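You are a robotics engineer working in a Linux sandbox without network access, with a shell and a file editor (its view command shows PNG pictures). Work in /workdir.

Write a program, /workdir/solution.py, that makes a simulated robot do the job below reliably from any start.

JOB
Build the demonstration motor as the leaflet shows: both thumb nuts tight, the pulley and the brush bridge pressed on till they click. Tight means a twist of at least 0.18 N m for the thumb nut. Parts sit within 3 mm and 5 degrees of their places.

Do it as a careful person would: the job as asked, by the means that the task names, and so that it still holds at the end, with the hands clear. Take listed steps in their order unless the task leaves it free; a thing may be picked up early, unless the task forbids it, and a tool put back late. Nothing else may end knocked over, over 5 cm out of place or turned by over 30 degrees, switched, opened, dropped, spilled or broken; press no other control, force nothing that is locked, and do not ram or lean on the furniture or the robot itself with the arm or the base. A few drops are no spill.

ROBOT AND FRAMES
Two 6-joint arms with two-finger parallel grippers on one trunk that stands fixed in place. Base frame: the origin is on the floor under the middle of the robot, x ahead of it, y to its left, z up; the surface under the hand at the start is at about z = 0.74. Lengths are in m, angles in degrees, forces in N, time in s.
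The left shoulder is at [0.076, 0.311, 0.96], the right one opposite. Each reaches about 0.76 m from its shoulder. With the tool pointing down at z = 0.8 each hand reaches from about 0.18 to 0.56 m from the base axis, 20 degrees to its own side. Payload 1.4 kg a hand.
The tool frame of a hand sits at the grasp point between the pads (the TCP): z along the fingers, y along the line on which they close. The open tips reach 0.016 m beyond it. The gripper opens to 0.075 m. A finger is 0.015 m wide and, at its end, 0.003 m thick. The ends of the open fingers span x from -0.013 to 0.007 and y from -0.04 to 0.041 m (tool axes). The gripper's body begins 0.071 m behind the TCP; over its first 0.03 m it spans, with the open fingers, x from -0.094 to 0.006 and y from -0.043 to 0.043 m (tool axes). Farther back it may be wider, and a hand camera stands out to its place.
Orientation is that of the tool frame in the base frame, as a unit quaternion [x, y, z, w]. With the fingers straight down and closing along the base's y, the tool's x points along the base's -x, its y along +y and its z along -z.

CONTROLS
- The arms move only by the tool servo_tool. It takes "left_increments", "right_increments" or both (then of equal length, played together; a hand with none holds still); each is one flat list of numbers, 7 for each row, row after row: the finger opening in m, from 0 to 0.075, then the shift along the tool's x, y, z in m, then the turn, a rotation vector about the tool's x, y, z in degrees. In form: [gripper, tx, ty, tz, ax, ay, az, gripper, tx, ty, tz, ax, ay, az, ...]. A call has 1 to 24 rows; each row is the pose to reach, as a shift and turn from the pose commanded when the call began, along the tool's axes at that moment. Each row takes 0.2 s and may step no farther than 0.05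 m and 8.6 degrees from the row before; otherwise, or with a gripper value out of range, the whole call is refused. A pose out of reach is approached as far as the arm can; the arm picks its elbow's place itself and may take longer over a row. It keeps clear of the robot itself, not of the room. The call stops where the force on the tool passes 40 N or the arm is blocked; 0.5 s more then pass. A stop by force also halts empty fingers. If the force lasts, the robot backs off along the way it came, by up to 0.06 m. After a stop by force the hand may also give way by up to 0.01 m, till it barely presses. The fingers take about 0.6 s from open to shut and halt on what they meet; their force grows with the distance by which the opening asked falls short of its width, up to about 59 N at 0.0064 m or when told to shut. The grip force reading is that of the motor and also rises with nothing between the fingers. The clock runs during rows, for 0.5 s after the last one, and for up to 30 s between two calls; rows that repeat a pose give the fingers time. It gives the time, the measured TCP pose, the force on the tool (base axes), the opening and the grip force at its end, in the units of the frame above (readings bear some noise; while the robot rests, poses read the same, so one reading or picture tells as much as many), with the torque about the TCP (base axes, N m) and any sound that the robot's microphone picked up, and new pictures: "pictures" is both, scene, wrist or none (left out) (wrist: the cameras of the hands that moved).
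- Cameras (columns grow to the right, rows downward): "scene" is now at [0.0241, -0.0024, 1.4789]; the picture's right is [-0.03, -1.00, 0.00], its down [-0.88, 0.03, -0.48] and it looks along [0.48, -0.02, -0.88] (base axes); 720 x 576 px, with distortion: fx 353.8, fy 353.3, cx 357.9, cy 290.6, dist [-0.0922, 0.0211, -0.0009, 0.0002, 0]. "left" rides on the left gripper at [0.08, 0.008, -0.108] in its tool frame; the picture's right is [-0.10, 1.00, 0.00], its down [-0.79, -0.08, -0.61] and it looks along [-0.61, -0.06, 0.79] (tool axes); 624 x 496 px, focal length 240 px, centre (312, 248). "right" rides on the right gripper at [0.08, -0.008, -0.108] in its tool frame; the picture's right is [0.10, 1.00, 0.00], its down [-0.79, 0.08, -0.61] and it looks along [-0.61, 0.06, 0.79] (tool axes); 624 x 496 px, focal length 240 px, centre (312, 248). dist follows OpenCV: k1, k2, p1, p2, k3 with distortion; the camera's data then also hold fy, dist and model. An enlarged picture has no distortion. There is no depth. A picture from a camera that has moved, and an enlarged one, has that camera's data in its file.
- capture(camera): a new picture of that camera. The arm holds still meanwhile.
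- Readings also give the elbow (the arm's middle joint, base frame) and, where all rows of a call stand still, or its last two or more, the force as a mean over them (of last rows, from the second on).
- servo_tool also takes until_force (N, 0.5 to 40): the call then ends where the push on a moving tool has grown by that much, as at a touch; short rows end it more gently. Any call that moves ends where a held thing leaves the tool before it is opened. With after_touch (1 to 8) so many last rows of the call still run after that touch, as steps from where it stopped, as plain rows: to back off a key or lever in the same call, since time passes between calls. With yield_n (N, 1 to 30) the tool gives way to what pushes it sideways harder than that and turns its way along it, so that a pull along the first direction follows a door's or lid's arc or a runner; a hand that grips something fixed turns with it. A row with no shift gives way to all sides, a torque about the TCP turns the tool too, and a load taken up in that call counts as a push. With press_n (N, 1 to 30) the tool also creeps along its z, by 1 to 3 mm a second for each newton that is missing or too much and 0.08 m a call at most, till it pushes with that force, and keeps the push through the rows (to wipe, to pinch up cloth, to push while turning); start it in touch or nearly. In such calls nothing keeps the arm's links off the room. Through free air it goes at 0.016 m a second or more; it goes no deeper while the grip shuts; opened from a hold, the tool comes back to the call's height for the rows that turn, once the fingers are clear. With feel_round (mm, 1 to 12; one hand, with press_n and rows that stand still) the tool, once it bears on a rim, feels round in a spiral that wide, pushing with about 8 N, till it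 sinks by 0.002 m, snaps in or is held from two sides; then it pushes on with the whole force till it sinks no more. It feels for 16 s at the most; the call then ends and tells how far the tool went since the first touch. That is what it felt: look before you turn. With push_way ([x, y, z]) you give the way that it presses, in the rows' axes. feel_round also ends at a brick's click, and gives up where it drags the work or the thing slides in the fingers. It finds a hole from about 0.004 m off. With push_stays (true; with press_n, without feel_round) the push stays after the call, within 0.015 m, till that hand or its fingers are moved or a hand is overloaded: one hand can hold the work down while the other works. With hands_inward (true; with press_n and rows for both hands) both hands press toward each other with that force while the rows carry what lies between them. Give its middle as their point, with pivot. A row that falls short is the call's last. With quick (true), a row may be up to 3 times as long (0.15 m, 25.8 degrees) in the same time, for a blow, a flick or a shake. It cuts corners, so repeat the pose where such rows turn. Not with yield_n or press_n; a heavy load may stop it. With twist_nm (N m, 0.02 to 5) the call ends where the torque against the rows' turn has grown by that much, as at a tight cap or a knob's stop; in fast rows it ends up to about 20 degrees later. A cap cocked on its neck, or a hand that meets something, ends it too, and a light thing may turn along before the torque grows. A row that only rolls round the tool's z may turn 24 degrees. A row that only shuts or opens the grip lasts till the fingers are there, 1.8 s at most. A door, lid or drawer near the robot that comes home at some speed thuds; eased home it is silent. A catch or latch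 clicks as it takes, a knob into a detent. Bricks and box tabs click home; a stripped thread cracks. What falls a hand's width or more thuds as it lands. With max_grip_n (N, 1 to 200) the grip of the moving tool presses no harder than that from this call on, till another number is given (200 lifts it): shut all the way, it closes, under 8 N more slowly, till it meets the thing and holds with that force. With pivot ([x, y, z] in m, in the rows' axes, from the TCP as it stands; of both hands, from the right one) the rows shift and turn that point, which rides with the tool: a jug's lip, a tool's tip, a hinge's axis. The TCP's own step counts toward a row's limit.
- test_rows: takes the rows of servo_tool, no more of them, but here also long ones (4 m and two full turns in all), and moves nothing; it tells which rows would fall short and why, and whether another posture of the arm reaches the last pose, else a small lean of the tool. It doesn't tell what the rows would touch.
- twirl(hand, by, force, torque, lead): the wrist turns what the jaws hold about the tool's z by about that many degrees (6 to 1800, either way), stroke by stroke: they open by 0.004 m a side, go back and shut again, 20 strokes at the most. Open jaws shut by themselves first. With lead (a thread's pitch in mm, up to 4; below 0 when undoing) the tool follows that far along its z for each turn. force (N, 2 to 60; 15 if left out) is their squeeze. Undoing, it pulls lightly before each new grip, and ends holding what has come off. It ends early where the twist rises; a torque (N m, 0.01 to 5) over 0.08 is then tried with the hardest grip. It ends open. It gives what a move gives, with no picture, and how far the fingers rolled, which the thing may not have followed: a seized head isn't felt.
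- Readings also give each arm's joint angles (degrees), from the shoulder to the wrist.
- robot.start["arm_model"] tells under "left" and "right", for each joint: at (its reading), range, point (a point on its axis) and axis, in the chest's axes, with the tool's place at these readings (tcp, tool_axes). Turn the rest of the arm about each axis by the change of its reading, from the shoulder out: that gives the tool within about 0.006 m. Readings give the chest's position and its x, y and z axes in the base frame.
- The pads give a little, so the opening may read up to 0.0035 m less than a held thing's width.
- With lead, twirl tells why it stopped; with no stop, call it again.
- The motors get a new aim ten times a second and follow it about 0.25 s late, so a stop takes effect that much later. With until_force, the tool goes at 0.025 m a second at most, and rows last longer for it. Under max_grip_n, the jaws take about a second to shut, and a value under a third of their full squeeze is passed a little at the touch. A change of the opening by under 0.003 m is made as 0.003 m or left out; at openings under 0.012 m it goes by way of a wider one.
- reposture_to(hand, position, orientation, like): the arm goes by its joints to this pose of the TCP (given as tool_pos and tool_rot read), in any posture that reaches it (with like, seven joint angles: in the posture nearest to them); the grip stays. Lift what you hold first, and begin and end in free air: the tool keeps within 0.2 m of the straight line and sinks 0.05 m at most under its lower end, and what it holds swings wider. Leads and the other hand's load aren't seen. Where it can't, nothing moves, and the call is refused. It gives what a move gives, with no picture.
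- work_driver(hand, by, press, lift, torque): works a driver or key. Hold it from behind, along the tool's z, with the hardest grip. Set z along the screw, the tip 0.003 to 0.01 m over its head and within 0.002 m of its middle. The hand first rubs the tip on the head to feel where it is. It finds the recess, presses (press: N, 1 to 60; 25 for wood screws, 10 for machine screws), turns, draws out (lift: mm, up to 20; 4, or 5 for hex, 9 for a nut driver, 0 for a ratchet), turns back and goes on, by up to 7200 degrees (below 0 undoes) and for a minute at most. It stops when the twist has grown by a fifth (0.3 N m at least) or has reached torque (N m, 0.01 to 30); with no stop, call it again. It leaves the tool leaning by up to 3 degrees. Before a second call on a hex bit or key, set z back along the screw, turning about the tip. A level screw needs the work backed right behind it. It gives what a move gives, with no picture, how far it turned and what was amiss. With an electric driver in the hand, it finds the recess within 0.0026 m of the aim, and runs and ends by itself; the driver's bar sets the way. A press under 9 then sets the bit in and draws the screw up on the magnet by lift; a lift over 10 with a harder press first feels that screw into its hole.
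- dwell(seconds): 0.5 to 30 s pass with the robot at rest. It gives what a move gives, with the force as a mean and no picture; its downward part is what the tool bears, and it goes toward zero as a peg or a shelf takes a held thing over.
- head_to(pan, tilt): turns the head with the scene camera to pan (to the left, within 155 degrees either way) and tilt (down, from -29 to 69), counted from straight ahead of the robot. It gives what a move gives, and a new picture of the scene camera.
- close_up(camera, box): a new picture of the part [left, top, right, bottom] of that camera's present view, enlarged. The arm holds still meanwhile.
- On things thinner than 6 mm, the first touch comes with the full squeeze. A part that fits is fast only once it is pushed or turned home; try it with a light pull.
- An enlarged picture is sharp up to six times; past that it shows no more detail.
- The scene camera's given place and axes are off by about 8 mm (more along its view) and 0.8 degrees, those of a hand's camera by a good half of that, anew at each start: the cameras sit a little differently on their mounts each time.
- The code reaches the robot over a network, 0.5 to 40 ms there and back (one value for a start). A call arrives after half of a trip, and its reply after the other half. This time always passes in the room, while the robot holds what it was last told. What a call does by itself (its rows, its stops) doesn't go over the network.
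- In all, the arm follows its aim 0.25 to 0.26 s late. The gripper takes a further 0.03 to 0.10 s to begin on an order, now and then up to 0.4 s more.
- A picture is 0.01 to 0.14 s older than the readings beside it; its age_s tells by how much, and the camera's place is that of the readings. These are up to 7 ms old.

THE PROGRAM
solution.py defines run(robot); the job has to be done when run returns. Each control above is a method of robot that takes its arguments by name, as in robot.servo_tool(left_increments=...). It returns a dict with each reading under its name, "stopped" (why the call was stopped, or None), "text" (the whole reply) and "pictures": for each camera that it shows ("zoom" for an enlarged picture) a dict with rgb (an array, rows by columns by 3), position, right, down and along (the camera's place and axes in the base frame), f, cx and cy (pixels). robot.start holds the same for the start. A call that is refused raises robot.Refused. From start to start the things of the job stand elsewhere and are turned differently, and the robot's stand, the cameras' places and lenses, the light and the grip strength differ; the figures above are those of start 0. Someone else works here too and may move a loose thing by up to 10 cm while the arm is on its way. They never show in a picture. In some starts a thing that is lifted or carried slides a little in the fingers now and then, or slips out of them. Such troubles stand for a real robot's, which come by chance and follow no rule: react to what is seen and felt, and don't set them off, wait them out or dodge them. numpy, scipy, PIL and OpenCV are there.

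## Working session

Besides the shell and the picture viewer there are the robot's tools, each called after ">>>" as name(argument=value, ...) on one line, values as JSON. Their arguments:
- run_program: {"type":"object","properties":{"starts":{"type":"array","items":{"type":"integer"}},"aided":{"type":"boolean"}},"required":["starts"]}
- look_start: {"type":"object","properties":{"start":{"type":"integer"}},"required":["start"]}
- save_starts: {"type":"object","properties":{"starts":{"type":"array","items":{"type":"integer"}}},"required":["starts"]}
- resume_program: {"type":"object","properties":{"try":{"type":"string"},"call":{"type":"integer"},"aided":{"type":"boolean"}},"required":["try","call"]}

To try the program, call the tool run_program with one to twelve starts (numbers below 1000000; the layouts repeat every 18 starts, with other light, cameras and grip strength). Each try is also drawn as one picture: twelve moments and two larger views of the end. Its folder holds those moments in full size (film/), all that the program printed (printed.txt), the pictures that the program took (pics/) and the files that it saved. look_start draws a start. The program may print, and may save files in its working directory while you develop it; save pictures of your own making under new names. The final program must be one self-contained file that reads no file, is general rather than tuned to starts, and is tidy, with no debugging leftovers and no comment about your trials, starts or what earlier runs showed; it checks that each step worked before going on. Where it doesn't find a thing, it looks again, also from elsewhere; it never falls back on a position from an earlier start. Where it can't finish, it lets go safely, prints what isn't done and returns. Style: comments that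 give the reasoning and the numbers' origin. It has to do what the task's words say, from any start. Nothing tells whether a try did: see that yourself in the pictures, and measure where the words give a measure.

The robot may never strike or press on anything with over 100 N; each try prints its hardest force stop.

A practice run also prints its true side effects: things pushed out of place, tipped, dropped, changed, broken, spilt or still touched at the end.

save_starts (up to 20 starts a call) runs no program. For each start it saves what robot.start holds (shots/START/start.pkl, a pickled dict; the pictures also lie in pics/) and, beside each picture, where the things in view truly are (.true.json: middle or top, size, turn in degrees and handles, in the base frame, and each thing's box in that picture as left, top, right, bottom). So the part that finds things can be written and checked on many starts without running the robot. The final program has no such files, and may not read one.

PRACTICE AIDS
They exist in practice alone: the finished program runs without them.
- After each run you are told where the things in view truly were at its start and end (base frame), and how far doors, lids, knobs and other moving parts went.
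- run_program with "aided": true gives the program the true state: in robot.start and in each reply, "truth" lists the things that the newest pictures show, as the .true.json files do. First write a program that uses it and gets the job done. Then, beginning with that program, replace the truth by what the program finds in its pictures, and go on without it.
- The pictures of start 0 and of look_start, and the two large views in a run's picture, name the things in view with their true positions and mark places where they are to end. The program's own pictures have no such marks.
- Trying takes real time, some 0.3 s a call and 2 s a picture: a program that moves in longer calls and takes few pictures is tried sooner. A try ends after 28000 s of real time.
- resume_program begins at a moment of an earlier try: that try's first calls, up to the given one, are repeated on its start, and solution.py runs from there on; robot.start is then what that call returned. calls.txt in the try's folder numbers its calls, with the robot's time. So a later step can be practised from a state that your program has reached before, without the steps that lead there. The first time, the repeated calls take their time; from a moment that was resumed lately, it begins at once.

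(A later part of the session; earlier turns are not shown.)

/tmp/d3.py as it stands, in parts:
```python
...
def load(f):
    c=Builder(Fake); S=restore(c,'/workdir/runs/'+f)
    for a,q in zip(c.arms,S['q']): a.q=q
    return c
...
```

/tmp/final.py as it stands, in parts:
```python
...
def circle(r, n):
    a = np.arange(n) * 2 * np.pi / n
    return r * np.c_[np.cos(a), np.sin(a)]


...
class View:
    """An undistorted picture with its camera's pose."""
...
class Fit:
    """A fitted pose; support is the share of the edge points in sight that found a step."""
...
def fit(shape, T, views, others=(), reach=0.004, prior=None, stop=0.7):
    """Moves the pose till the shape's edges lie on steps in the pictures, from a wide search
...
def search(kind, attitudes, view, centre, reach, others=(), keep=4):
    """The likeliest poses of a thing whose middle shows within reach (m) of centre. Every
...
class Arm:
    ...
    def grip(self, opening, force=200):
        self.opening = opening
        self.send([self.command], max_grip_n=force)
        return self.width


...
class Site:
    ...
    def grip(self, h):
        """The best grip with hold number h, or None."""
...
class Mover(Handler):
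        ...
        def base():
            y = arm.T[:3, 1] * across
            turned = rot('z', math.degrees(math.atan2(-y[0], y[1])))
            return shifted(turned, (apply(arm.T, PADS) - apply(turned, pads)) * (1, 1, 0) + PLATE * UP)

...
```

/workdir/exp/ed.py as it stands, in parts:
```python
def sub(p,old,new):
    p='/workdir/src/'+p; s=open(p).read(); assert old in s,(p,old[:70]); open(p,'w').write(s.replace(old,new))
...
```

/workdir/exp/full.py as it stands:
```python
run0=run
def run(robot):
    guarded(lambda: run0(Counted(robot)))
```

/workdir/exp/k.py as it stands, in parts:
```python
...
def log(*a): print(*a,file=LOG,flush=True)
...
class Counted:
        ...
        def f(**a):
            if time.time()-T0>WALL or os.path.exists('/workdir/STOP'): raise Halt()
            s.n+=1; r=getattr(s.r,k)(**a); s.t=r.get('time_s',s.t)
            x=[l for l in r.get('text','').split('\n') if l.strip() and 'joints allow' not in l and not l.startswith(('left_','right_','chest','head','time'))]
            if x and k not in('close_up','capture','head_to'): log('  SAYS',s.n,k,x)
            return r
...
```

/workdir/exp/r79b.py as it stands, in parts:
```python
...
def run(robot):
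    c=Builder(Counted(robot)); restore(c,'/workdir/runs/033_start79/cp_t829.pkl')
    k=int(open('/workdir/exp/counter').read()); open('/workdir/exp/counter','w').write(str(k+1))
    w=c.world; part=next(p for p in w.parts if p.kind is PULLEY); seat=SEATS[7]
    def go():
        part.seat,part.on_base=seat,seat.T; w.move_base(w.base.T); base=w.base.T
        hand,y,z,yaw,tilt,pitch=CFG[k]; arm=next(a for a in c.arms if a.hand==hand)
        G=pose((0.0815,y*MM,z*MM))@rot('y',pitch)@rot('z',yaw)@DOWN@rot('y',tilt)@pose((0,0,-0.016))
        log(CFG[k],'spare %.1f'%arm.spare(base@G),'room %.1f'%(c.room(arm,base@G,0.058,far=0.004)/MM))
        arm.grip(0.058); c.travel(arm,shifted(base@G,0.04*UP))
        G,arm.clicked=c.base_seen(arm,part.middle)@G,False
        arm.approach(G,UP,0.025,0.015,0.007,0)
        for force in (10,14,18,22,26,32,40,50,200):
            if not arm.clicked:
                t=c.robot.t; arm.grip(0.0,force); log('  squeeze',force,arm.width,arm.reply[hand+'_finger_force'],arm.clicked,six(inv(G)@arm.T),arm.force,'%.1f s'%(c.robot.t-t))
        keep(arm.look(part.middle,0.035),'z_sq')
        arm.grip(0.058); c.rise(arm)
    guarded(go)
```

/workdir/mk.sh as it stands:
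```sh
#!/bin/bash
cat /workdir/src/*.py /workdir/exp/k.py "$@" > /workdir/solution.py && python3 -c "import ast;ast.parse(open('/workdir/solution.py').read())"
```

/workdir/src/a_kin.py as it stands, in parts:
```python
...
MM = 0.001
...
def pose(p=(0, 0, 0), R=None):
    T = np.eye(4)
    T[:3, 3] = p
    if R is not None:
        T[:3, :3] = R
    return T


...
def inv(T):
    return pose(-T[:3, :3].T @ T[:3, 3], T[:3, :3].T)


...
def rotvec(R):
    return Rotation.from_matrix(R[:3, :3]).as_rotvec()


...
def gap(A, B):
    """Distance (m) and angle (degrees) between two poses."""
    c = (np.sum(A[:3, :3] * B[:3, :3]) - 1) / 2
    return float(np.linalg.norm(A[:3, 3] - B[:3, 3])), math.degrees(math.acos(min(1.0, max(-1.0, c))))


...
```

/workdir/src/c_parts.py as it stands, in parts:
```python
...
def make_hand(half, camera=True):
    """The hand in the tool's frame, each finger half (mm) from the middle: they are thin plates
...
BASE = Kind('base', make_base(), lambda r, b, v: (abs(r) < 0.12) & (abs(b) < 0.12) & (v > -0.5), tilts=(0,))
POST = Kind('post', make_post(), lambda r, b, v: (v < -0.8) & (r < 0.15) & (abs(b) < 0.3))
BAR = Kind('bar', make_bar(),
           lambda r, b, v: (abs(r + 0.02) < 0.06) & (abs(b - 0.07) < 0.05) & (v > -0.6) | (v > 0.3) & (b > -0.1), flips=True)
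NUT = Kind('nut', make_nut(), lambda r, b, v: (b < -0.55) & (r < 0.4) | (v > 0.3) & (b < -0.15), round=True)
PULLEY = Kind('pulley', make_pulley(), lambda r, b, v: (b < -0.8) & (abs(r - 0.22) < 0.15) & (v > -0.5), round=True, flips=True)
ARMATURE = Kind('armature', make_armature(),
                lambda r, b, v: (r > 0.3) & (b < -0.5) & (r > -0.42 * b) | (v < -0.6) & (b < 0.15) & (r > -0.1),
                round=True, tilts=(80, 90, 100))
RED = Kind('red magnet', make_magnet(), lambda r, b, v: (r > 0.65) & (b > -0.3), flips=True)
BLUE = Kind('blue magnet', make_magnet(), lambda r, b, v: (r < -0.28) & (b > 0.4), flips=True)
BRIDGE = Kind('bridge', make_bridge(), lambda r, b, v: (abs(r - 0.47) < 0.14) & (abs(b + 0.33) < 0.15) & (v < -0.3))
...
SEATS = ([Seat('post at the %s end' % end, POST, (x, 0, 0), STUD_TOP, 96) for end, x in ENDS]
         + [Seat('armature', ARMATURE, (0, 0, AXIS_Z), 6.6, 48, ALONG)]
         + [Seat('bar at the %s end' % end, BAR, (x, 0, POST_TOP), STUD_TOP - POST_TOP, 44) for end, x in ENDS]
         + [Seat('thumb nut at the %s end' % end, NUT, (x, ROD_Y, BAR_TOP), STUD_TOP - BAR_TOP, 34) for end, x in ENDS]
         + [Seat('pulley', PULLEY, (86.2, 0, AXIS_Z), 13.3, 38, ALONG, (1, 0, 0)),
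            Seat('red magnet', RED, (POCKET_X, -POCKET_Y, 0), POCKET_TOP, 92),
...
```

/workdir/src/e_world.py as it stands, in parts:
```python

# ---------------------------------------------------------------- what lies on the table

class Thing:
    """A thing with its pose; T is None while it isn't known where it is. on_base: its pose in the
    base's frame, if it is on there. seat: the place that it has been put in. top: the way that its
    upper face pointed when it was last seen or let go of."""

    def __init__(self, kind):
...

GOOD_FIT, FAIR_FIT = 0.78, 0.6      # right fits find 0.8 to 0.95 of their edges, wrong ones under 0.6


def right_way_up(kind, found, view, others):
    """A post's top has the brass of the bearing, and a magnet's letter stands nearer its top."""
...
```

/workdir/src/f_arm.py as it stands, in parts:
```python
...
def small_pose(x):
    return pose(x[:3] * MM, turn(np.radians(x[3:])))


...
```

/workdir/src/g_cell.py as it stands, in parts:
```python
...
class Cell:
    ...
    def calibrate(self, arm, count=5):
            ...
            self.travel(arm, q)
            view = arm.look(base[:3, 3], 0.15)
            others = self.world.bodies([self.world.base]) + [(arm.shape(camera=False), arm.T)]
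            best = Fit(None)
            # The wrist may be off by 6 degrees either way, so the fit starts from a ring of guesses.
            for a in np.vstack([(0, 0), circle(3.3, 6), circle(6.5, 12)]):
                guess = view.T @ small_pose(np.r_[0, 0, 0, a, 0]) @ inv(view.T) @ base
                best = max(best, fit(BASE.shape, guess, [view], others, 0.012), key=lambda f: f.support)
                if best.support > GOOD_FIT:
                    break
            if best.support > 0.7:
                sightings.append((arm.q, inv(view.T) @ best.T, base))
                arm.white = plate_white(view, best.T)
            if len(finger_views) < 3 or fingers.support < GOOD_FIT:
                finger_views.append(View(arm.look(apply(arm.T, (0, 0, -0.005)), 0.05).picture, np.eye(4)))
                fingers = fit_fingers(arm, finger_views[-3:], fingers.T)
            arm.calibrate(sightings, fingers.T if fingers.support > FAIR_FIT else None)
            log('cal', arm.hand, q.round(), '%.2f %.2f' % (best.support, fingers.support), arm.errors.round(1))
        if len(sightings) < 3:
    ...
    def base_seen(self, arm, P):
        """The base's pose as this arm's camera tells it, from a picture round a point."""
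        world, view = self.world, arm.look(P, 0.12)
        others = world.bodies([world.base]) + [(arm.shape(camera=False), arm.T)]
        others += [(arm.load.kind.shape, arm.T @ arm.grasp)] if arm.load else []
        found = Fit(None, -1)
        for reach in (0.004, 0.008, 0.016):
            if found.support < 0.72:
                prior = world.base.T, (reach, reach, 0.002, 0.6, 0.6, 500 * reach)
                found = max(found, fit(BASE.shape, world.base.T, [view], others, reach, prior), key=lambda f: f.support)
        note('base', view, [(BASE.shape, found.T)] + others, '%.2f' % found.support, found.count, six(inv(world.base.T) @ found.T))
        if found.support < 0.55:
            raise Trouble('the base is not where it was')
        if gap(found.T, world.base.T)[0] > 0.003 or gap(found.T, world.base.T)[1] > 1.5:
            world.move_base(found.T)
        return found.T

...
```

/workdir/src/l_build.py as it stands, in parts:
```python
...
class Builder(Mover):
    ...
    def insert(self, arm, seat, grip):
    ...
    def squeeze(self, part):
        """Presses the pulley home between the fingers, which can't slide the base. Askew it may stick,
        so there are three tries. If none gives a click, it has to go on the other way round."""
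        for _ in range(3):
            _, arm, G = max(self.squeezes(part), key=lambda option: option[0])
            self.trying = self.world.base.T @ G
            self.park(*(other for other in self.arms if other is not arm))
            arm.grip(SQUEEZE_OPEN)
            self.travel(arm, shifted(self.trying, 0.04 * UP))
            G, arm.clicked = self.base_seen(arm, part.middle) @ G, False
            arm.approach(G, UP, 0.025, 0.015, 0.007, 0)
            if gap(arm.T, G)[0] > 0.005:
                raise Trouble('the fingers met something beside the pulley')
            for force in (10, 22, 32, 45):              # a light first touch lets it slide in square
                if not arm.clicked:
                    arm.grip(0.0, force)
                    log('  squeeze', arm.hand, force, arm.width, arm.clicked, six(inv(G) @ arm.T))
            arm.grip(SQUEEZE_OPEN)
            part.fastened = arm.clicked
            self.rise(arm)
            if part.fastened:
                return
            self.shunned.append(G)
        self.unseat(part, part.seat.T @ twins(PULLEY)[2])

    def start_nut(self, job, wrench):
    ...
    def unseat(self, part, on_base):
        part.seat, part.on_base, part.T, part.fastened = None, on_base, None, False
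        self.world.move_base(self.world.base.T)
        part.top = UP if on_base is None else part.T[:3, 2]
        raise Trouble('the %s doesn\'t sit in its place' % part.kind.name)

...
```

```bash
cd /workdir && cat > /tmp/bs.py <<'EOF'
import glob,pickle,re,time,sys
src=''.join(open(p).read() for p in sorted(glob.glob('/workdir/src/*.py')))
exec(src); np.set_printoptions(precision=2,suppress=True,linewidth=200)
def six(T): return np.r_[T[:3,3]*1000,np.degrees(rotvec(T))].round(1)
KINDS=(ARMATURE, RED, BLUE, POST, POST, BRIDGE, PULLEY, BAR, BAR, NUT, NUT)
out=[]
for d in sorted(glob.glob('/workdir/runs/043*')):
    held=None; w=0.04
    for l in open(d+'/log.txt'):
        m=re.match(r'pick \w+ (.*) lean .* w ([\d.]+)/',l)
        if m: held,w=m[1],float(m[2])/1000
        if l.startswith(('CHECKPOINT','down','  home','  press','  pull')) and 'press_' not in l: held=None; w=0.056
        m=re.match(r'(n\d+_base) ([\d.]+) (\d+) \[(.*)\]',l)
        if not m or float(m[2])>=0.83: continue
        P=pickle.load(open(f'{d}/{m[1]}.pkl','rb')); P['rgb']=cv2.imread(f'{d}/{m[1]}.png')[:,:,::-1].copy(); view=View(P); Ts=P['r']['things']
        found=Ts[0]; T0=found@inv(small_pose(np.array(m[4].split(),float)))
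        # things on the base by their seats; the hand; the load
        others=[]
        for T in Ts[1:]:
            for s in SEATS:
                if gap(inv(found)@T,s.T)[0]<0.008 and gap(inv(found)@T,s.T)[1]<4: others.append((s.kind.shape,T)); break
        kind=next((k for k in KINDS if k.name==held),None)
        ih=-2 if gap(Ts[-2],view.T)[0]<0.145 and gap(Ts[-1],view.T)[0]>0.1 and abs(gap(Ts[-2],view.T)[0]-0.135)<abs(gap(Ts[-1],view.T)[0]-0.135) and kind else -1
        others.append((make_hand(round(w/MM)/2,False),Ts[ih]))
        if ih==-2: others.append((kind.shape,Ts[-1]))
        def tr(reach,sh=(0,0,0),pr=None):
            pr=pr or reach
            return fit(BASE.shape,T0@pose(sh),[view],others,reach,(T0,(pr,pr,0.002,0.6,0.6,500*pr)))
        a=tr(0.004); wide=[tr(0.008),tr(0.016)]; ring=[tr(0.004,(*s,0)) for s in circle(0.004,4)]
        def s(f): return '%.2f %s'%(f.support,(six(inv(a.T)@f.T)[:3]))
        print(d[-2:],m[1],held,m[2],'| now %.2f'%a.support,'| wide',s(max(wide,key=lambda f:f.support)),'| ring',s(max(ring,key=lambda f:f.support)),flush=True)
EOF
time python3 /tmp/bs.py > /tmp/bs.out; wc -l /tmp/bs.out; awk '{print}' /tmp/bs.out | python3 -c "
import sys,re
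for l in sys.stdin:
    m=re.search(r'now ([\d.]+) \| wide ([\d.]+) \[(.*?)\] \| ring ([\d.]+) \[(.*?)\]',l); a,b,c=float(m[1]),float(m[2]),float(m[4])
    if max(b,c)>a+0.012: print(l.strip())
"
```

```text
109 /tmp/bs.out
62 n048_base bar 0.82 | now 0.82 | wide 0.84 [-0. -0. -0.] | ring 0.77 [ 0.   0.1 -0. ]
62 n077_base pulley 0.74 | now 0.75 | wide 0.88 [-5.1 -0.   0.3] | ring 0.88 [-5.1 -0.   0.3]
62 n079_base pulley 0.74 | now 0.73 | wide 0.88 [-4.9 -0.   0.4] | ring 0.88 [-4.9 -0.   0.4]
62 n107_base pulley 0.73 | now 0.73 | wide 0.88 [-5.5 -0.1  0. ] | ring 0.88 [-5.4 -0.1  0.1]
62 n109_base pulley 0.72 | now 0.72 | wide 0.89 [-4.9  0.   0.3] | ring 0.89 [-4.9  0.   0.4]
65 n083_base None 0.72 | now 0.68 | wide 0.88 [-0.3  2.4  0. ] | ring 0.89 [-0.3  2.4  0. ]
69 n021_base post 0.77 | now 0.82 | wide 0.84 [ 0.   0.  -0.1] | ring 0.84 [ 0.   0.  -0.1]
71 n005_base post 0.80 | now 0.62 | wide 0.80 [ 1.8 -0.   1.2] | ring 0.80 [ 1.8 -0.   1.2]
71 n033_base bar 0.82 | now 0.57 | wide 0.82 [3.6 0.1 1.4] | ring 0.82 [3.6 0.1 1.4]
71 n112_base None 0.79 | now 0.79 | wide 0.90 [-1.6 -0.  -0.7] | ring 0.85 [-3.4 -0.  -0.6]
71 n114_base None 0.79 | now 0.80 | wide 0.88 [-1.6 -0.1 -0.8] | ring 0.83 [-3.3 -0.1 -0.9]
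71 n116_base None 0.78 | now 0.78 | wide 0.87 [-1.7 -0.1 -0.9] | ring 0.83 [-3.5 -0.2 -1.1]
73 n010_base post 0.76 | now 0.75 | wide 0.85 [-1.1  0.3  0.7] | ring 0.83 [-1.1  0.3  0.6]
73 n033_base armature 0.75 | now 0.46 | wide 0.78 [ 3.5 -3.8  3.1] | ring 0.65 [ 0.3 -3.7  3. ]
73 n043_base bar 0.73 | now 0.73 | wide 0.87 [-1.7  0.   0.1] | ring 0.87 [-1.7  0.   0.1]
73 n045_base bar 0.73 | now 0.73 | wide 0.84 [-1.7  0.1  0.2] | ring 0.84 [-1.7  0.1  0.2]
73 n049_base bar 0.74 | now 0.74 | wide 0.86 [-1.6  0.1  0.2] | ring 0.85 [-1.6  0.1  0.2]
73 n053_base bar 0.75 | now 0.75 | wide 0.84 [-1.7  0.   0.1] | ring 0.84 [-1.7  0.   0.1]
73 n079_base nut 0.82 | now 0.63 | wide 0.82 [-0.   2.2  0.7] | ring 0.82 [-0.   2.2  0.7]
73 n102_base red magnet 0.77 | now 0.64 | wide 0.71 [-0.5  0.7 -1. ] | ring 0.66 [1.  2.9 0.1]
73 n103_base None 0.65 | now 0.61 | wide 0.65 [-0.5  1.1  1.3] | ring 0.70 [0.4 4.3 1.7]
73 n110_base blue magnet 0.77 | now 0.76 | wide 0.80 [-0.   0.2 -0. ] | ring 0.80 [-0.   0.2 -0. ]
73 n123_base bridge 0.76 | now 0.76 | wide 0.67 [-2.1 -0.   0.1] | ring 0.86 [1.9 0.  0.2]
75 n018_base post 0.74 | now 0.74 | wide 0.88 [ 0.  -0.  -0.3] | ring 0.88 [ 0.   0.  -0.3]
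75 n022_base post 0.82 | now 0.57 | wide 0.82 [ 0.2  0.2 -1.3] | ring 0.75 [ 0.4  2.  -0.9]
75 n045_base armature 0.79 | now 0.79 | wide 0.80 [-0.  0.  0.] | ring 0.81 [-0.  0.  0.]
75 n080_base nut 0.81 | now 0.49 | wide 0.81 [ 3.4  1.  -1.9] | ring 0.70 [ 3.7  0.3 -0.8]
75 n082_base nut 0.76 | now 0.71 | wide 0.81 [-2.4  0.6 -2.6] | ring 0.81 [-2.6  0.6 -2.8]
76 n005_base post 0.73 | now 0.73 | wide 0.93 [-0.1  0.9 -0.3] | ring 0.93 [-0.1  0.9 -0.3]
76 n098_base red magnet 0.76 | now 0.76 | wide 0.94 [0.2 1.8 1.8] | ring 0.94 [0.2 1.8 1.8]
77 n022_base post 0.74 | now 0.74 | wide 0.85 [-1.8 -0.  -0.1] | ring 0.85 [-1.8  0.  -0.1]
77 n028_base post 0.72 | now 0.72 | wide 0.85 [-2.3  0.   0.1] | ring 0.86 [-2.3  0.   0.1]
77 n076_base None 0.81 | now 0.55 | wide 0.81 [ 0.5  2.5 -2. ] | ring 0.81 [ 0.5  2.5 -2. ]
77 n084_base None 0.74 | now 0.73 | wide 0.80 [ 1.2  3.2 -5.6] | ring 0.80 [ 1.2  3.2 -5.6]
77 n086_base None 0.77 | now 0.68 | wide 0.78 [ 0.3  2.7 -4.3] | ring 0.77 [ 0.3  2.7 -4.2]
77 n122_base blue magnet 0.75 | now 0.72 | wide 0.77 [ 0.1  0.2 -0.3] | ring 0.71 [ 1.9  0.3 -0.3]
82 n120_base bridge 0.82 | now 0.82 | wide 0.78 [-1.7  0.7  1.2] | ring 0.87 [-0.   0.7  1. ]
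84 n079_base nut 0.72 | now 0.73 | wide 0.87 [-2.5 -0.2 -1. ] | ring 0.86 [-2.5 -0.2 -1. ]
88 n005_base post 0.80 | now 0.77 | wide 0.85 [-0.2 -0.1  0.3] | ring 0.85 [-0.1 -0.1  0.3]
88 n013_base post 0.76 | now 0.76 | wide 0.87 [ 1.  -0.2 -0.6] | ring 0.87 [ 1.  -0.2 -0.6]
88 n049_base bar 0.82 | now 0.55 | wide 0.58 [ 2.  -0.2 -0.6] | ring 0.55 [ 3.6  0.  -0. ]
97 n072_base None 0.79 | now 0.82 | wide 0.83 [-0.2 -0.  -0. ] | ring 0.84 [-0.2 -0.  -0. ]
real	0m20.291s
user	0m19.948s
sys	0m0.417s
```

```bash
cd /workdir && sed -i 's/float(m\[2\])>=0.83/float(m[2])<0.83/' /tmp/bs.py && time python3 /tmp/bs.py > /tmp/bs2.out; wc -l /tmp/bs2.out; python3 -c "
import sys,re,numpy as np
for l in open('/tmp/bs2.out'):
    m=re.search(r'([\d.]+) \| now ([\d.]+) \| wide ([\d.]+) \[(.*?)\] \| ring ([\d.]+) \[(.*?)\]',l); o,a,b,c=float(m[1]),float(m[2]),float(m[3]),float(m[5])
    d=np.array((m[4] if b>=c else m[6]).split(),float)
    if max(b,c)>a and a>0.72 and np.linalg.norm(d)>0.6: print(l.strip())
"
```

```text
475 /tmp/bs2.out
76 n112_base None 0.90 | now 0.82 | wide 0.91 [ 0.3  1.3 -0. ] | ring 0.91 [ 0.2  1.3 -0.1]
82 n086_base pulley 0.85 | now 0.85 | wide 0.85 [-0.1 -0.  -0. ] | ring 0.86 [-0.7 -0.1  0.1]
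real	1m14.983s
user	1m13.832s
sys	0m1.228s
```

```bash
cd /workdir && grep -h "^cal" runs/043*/log.txt runs/033*/log.txt | sed 's/.*\] \(0\.[0-9]*\) \(0\.[0-9]*\) .*/\1/' | sort | uniq -c | awk '{printf "%s:%s ",$2,$1}'; echo; grep -h "^base" runs/043*/log.txt runs/033*/log.txt | awk '{print $2}' | sort | uniq -c | awk '{printf "%s:%s ",$2,$1}'; echo;  grep -h "_held" runs/043*/log.txt | sed 's/.*_held \([a-z ]*\) \(0\.[0-9]*\) .*/\1 \2/' | awk '$NF<0.8' | sort | uniq -c | awk '{printf "%s %s:%s, ",$2,$NF,$1}'; echo; grep -h "squeeze" runs/043_start82/log.txt runs/043_start62/log.txt | tail -22 | cut -c1-90; grep -h "_seated" runs/043*/log.txt | sed 's/.*_seated \([a-z ]*\) \(0\.[0-9]*\) .*/\1 \2/' | awk '$NF<0.7' | sort | uniq -c | awk '{printf "%s %s:%s, ",$2,$NF,$1}'
```

```text
0.58:1 0.62:1 0.79:1 0.80:3 0.81:3 0.82:8 0.83:7 0.84:8 0.85:17 0.86:14 0.87:26 0.88:24 0.89:23 0.90:17 0.91:15 0.92:8 0.93:8 0.94:6 0.95:2 
0.05:10 0.83:1 0.84:2 0.85:2 0.86:1 0.87:2 0.88:10 0.89:7 0.90:3 0.91:12 0.92:13 0.93:12 0.94:3 0.95:1 
armature 0.76:1, armature 0.78:1, armature 0.79:4, bar 0.72:1, bar 0.75:1, bar 0.77:4, bar 0.78:2, bar 0.79:2, bridge 0.79:1, nut 0.58:1, nut 0.59:1, nut 0.63:1, nut 0.65:1, nut 0.70:2, nut 0.71:2, nut 0.72:2, nut 0.73:4, nut 0.74:3, nut 0.75:3, nut 0.76:2, nut 0.77:3, nut 0.78:8, nut 0.79:2, post 0.46:1, post 0.50:1, post 0.79:1, pulley 0.68:2, pulley 0.70:2, pulley 0.71:3, pulley 0.72:1, pulley 0.76:2, pulley 0.77:1, pulley 0.78:4, 
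  squeeze left 10 0.0175 False [ 0.3 -7.3  2.6  1.5  0.  -0.3]
  squeeze left 22 0.0175 False [ 0.2 -7.2  2.6  1.5  0.  -0.3]
  squeeze left 32 0.0172 False [ 0.2 -7.2  2.6  1.5  0.  -0.3]
  squeeze left 45 0.0172 False [ 0.2 -7.2  2.6  1.5  0.  -0.3]
  squeeze left 10 0.0175 False [-0.5 -7.2  2.1  1.8 -0.1 -0. ]
  squeeze left 22 0.0175 False [-0.5 -7.2  2.1  1.8 -0.1 -0. ]
  squeeze left 32 0.0172 False [-0.5 -7.2  2.1  1.8 -0.1 -0. ]
  squeeze left 45 0.0172 False [-0.5 -7.2  2.1  1.8 -0.1 -0. ]
  squeeze right 10 0.0417 False [ 0.2  1.8  1.6 -0.7  0.2 -0.3]
  squeeze right 22 0.0413 False [ 0.2  1.4  1.4 -0.7  0.3 -0.3]
  squeeze right 32 0.041 False [ 0.1  1.8  1.7 -0.7  0.2 -0.7]
  squeeze right 45 0.041 False [ 0.3  1.3  1.4 -0.5  0.3 -0.9]
  squeeze left 10 0.0406 False [-2.1 -1.2 -1.1  0.2 -0.6  0.3]
  squeeze left 22 0.0402 False [-2.4 -0.9 -1.2 -0.1 -0.7  0.4]
  squeeze left 32 0.0402 False [-2.4 -0.8 -1.2 -0.3 -0.8  0.2]
  squeeze left 45 0.0398 False [-2.3 -0.8 -1.2 -0.5 -0.9 -0.1]
  squeeze right 10 0.0413 False [-0.2  1.6  0.8 -0.6  0.1 -0.3]
  squeeze right 22 0.041 False [-0.3  1.2  0.6 -0.6  0.2 -0.4]
  squeeze right 32 0.041 False [-0.4  1.3  0.8 -0.6  0.1 -0.4]
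  squeeze right 45 0.0406 False [-0.3  1.4  0.8 -0.7  0.1 -0.5]
  squeeze left 10 0.0417 False [-2.8 -0.3 -0.7  0.2 -0.4 -0.1]
  squeeze left 22 0.0406 True [-3.  -0.5 -0.9  0.1 -0.5 -0. ]
nut 0.67:1, nut 0.69:1, pulley 0.65:1, 
```

```bash
cd /workdir && cp /tmp/final.py /tmp/final_043.py && cat > /tmp/e45.py <<'EOF'
import sys; sys.path.insert(0,'/workdir/exp')
from ed import *
sub('e_world.py','''

GOOD_FIT, FAIR_FIT = 0.78, 0.6      # right fits find 0.8 to 0.95 of their edges, wrong ones under 0.6
''','')
sub('e_world.py','''what lies on the table

''','''what lies on the table

GOOD_FIT, FAIR_FIT = 0.78, 0.6      # right fits find 0.8 to 0.95 of their edges, wrong ones under 0.6
SURE_FIT = 0.86                     # but a base that is 5 mm off along its length still finds up to 0.82


''')
sub('g_cell.py','''        found = Fit(None, -1)
        for reach in (0.004, 0.008, 0.016):
            if found.support < 0.72:
                prior = world.base.T, (reach, reach, 0.002, 0.6, 0.6, 500 * reach)
                found = max(found, fit(BASE.shape, world.base.T, [view], others, reach, prior), key=lambda f: f.support)
''','''        found = Fit(None, -1)
        # The search widens, and then starts from beside, where it may meet other edges first.
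        for reach, x, y in [(reach, 0, 0) for reach in (0.004, 0.008, 0.016)] + [(0.004, x, y) for x, y in circle(0.004, 4)]:
            if found.support < SURE_FIT:
                guess, prior = world.base.T @ pose((x, y, 0)), (world.base.T, (reach, reach, 0.002, 0.6, 0.6, 500 * reach))
                found = max(found, fit(BASE.shape, guess, [view], others, reach, prior), key=lambda f: f.support)
''')
sub('g_cell.py','''                if best.support > GOOD_FIT:
                    break
            if best.support > 0.7:''','''                if best.support > SURE_FIT:
                    break
            if best.support > 0.7:''')
sub('l_build.py','''            for force in (10, 22, 32, 45):              # a light first touch lets it slide in square
                if not arm.clicked:
                    arm.grip(0.0, force)
''','''            there = True
            for force in (10, 22, 32, 45):              # a light first touch lets it slide in square
                if there and not arm.clicked:
                    there = arm.grip(0.0, force) > 0.033    # the post alone is 18 mm thick
''')
sub('l_build.py','''            if part.fastened:
                return
            self.shunned.append(G)''','''            if part.fastened:
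                return
            if not there:
                self.unseat(part, None)
            self.shunned.append(G)''')
EOF
python3 /tmp/e45.py && python3 exp/strip.py /tmp/final.py && diff /tmp/final_043.py /tmp/final.py; grep -n -B3 -A6 "^def right_way_up" /tmp/final.py | head -12; grep -n -A8 "^# -----" /tmp/final.py | grep -v '^--$' | cut -c1-100 | head -120
```

```text
dropped 44 left 2776 longest 130
undefined set()
unused defs/imports set()
attrs never read set()
unused globals set()
unused in sign {'v', 'r'}
unused in sign {'v'}
748a749,752
> GOOD_FIT, FAIR_FIT = 0.78, 0.6      # right fits find 0.8 to 0.95 of their edges, wrong ones under 0.6
> SURE_FIT = 0.86                     # but a base that is 5 mm off along its length still finds up to 0.82
> 
> 
1002,1004d1005
< GOOD_FIT, FAIR_FIT = 0.78, 0.6      # right fits find 0.8 to 0.95 of their edges, wrong ones under 0.6
< 
< 
1540c1541
<                 if best.support > GOOD_FIT:
---
>                 if best.support > SURE_FIT:
1558,1561c1559,1563
<         for reach in (0.004, 0.008, 0.016):
<             if found.support < 0.72:
<                 prior = world.base.T, (reach, reach, 0.002, 0.6, 0.6, 500 * reach)
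<                 found = max(found, fit(BASE.shape, world.base.T, [view], others, reach, prior), key=lambda f: f.support)
---
>         # The search widens, and then starts from beside, where it may meet other edges first.
>         for reach, x, y in [(reach, 0, 0) for reach in (0.004, 0.008, 0.016)] + [(0.004, x, y) for x, y in circle(0.004, 4)]:
>             if found.support < SURE_FIT:
>                 guess, prior = world.base.T @ pose((x, y, 0)), (world.base.T, (reach, reach, 0.002, 0.6, 0.6, 500 * reach))
>                 found = max(found, fit(BASE.shape, guess, [view], others, reach, prior), key=lambda f: f.support)
2573a2576
>             there = True
2575,2576c2578,2579
<                 if not arm.clicked:
<                     arm.grip(0.0, force)
---
>                 if there and not arm.clicked:
>                     there = arm.grip(0.0, force) > 0.033    # the post alone is 18 mm thick
2581a2585,2586
>             if not there:
>                 self.unseat(part, None)
1003-                self.boards.append((slab.done(), pose((middle[0] * MM, middle[1] * MM, TABLE)) @ rot('z', angle)))
1004-
1005-
1006:def right_way_up(kind, found, view, others):
1007-    """A post's top has the brass of the bearing, and a magnet's letter stands nearer its top."""
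1008-    if kind is POST:
1009-        spots = [(x, y, z) for x in (-9, 9) for y in (-5, 0, 5) for z in (46.5 if y == 0 else 50,)]
1010-        spots += [(x, y, 53.5) for x in (-6, 0, 6) for y in (-5, 5)]
1011-        def sign(r, b, v): return np.clip(-b, 0, 1)
1012-    elif kind in (RED, BLUE):
29:# ---------------------------------------------------------------- poses
30-
31-def pose(p=(0, 0, 0), R=None):
32-    T = np.eye(4)
33-    T[:3, 3] = p
34-    if R is not None:
35-        T[:3, :3] = R
36-    return T
37-
103:# ---------------------------------------------------------------- kinematics
104-# Link lengths are those of robot.start["arm_model"] at a square posture. Joint angles are
105-# kept in the right arm's signs; the left arm reads joints 1, 5 and 6 the other way round.
106-
107-SHOULDER_Z, SHOULDER_R, UPPER_ARM, WRIST = 0.96, 0.02, 0.264, 0.074
108-FOREARM, FOREARM_BEND = math.hypot(0.245, 0.06), math.degrees(math.atan2(0.06, 0.245))
109-TCP_FROM_WRIST = np.array([0.044, 0.0, 0.1663])
110-Q_LOW = np.array([-148.0, -88, 2, -88, 2, -118])
111-Q_HIGH = np.array([148.0, 118, 175, 88, 178, 118])
181:# ---------------------------------------------------------------- shapes
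182-
183-class Shape:
184-    """A thing as points along its edges (to fit it to pictures) and convex solids (to tell
185-    what hides or touches what). Sizes are given in mm and kept in m."""
186-
187-    def __init__(self, step=2.0):
188-        self.step, self.rows, self.solids = step, [], []
189-
293:# ---------------------------------------------------------------- the kit and the hand
294-# All sizes in mm, measured by fitting these shapes to enlarged pictures. The base's frame lies
295-# on its plate: x toward the pulley's end, y toward the blue pocket and the threaded studs.
296-
297-TABLE, BOARD, PLATE = 0.74, 0.746, 0.758        # heights of the three surfaces (m)
298-POST_X, ROD_Y, ROD_TOP, STUD_TOP = 70, 16, 64, 73
299-PIN_X, PIN_Y, PIN_TOP = -41, 19, 13.5
300-POCKET_X, POCKET_Y, POCKET_TOP = 12, 36, 12.2
301-POST_TOP, AXIS_Z = 53.6, 50                     # a post's height, and the shaft's in its slot
504:# ---------------------------------------------------------------- fitting shapes to pictures
505-
506-def camera_of(picture):
507-    u, _, vt = np.linalg.svd(np.array([picture['right'], picture['down'], picture['along']]).T)
508-    return pose(picture['position'], u @ vt)
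509-
510-
511-class View:
512-    """An undistorted picture with its camera's pose."""
747:# ---------------------------------------------------------------- what lies on the table
748-
749-GOOD_FIT, FAIR_FIT = 0.78, 0.6      # right fits find 0.8 to 0.95 of their edges, wrong ones und
750-SURE_FIT = 0.86                     # but a base that is 5 mm off along its length still finds u
751-
752-
753-class Thing:
754-    """A thing with its pose; T is None while it isn't known where it is. on_base: its pose in t
755-    base's frame, if it is on there. seat: the place that it has been put in. top: the way that 
1051:# ---------------------------------------------------------------- the arms
1052-# The numbers below were measured by comparing the readings with what the hand cameras saw.
1053-
1054-GIVE = np.array([0, 0.089, 0.056, 0.5, 0.55, 0])        # degrees that each joint bends per N m
1055-BAND = np.array([0.2, 0.62, 0.35, 0.3, 0.33, 0.27])     # degrees by which friction holds it ba
1056-BIAS = np.array([0, 0.05, -0.35, 0.05, 0, 0])           # degrees by which its aim must lead in
1057-STIFF = np.array([80, 80, 80, 10, 10, 10])              # N m that each motor pulls per radian 
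1058-# What differs from start to start: six joint offsets (degrees), the shift of the scene camera'
1059-# frame against the arm's (mm), and the hand camera's shift (mm) and turn (degrees) on its moun
1332:# ---------------------------------------------------------------- looking and getting about
1333-
1334-ON_TABLE = 0.02, 0.02, 0.0005, 0.2, 0.2, 10             # how far a fit may shift (m) and turn 
1335-HEAD_POSES = (0, 60), (10, 52), (-10, 52)               # pan and tilt; the first shows the who
1336-
1337-
1338-def fit_fingers(arm, views, guess):
1339-    """The hand's pose in its camera's frame. The camera may sit a centimetre off on its mount,
1340-    more than a finger's width, so the fit starts from other guesses too until one is good."""
1591:# ---------------------------------------------------------------- choosing grips
1592-
1593-class Hold:
1594-    """A way to grip a part: the tool's pose in the part's frame, the width between the pads, a
1595-    a cost for how insecure it is."""
1596-
1597-    def __init__(self, G, width, cost, lean):
1598-        self.G, self.width, self.cost, self.lean = G, width, cost, lean
1599-
1767:# ---------------------------------------------------------------- taking parts up and setting 
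1768-
1769-# How a part may rest on the table between two grips: first as it is wanted, then on the way th
1770-RESTS = {POST: (np.eye(4), ALONG), BAR: (np.eye(4), ALONG), NUT: (np.eye(4), ALONG), BRIDGE: (n
1771-         RED: (np.eye(4), rot('x', 90)), BLUE: (np.eye(4), rot('x', 90)), PULLEY: (ALONG, np.ey
1772-
1773-
1774-class Handler(Cell):
1775-    """Takes parts up, sees how they lie in the hand and sets them down."""
2089:# ---------------------------------------------------------------- bringing the base within rea
2090-
2091-def working_poses():
2092-    """For each step but the nuts, the hand on whose side its part lies, and tool poses (in the
2093-    frame) of which it needs one."""
2094-    def tool(x, y, z, yaws, tilts=(-15, 0, 15), rolls=(0,)):
2095-        return [pose(np.array([x, y, z]) * MM) @ rot('x', roll) @ rot('z', yaw) @ DOWN @ rot('y
2096-                for yaw in yaws for tilt in tilts for roll in rolls]
2097-    steps = [('left', tool(x, 0, 135, (0, 180))) for _, x in ENDS]
2218:# ---------------------------------------------------------------- putting a part in its seat
2219-
2220-class Insertion:
2221-    """Brings the part in a hand along its line into its seat. Each look measures the part and 
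2222-    base with the same camera, so the arm's own errors drop out, all but a millimetre or two.""
2223-
2224-    # What to do each time that the part sticks: wiggle it, look again, or set it on anew so ma
2225-    REMEDIES = ('wiggle', 'look', 'wiggle', (1.3, 0), (-1.3, 0), (0, 1.3), (0, -1.3),
2226-                'wiggle', (2.4, 0), (-2.4, 0), (0, 2.4), (0, -2.4))
2447:# ---------------------------------------------------------------- building the motor
2448-
2449-TIGHT = 0.32            # N m as read: the 0.18 that is asked, and 0.14 that the joints' fricti
2450-SQUEEZE_OPEN = 0.056    # post and pulley span 40 mm when it is home, and up to 48 mm before
2451-TRIES = 7               # for each step
2452-PATIENCE = 4800         # s after which nothing is tried again: three times what the job takes
2453-
2454-
2455-class Builder(Mover):
```

```bash
cd /workdir && ./mk.sh exp/full.py; df -h /workdir | tail -1
```

```text
/dev/vda        252G   13G   69G  15% /
```

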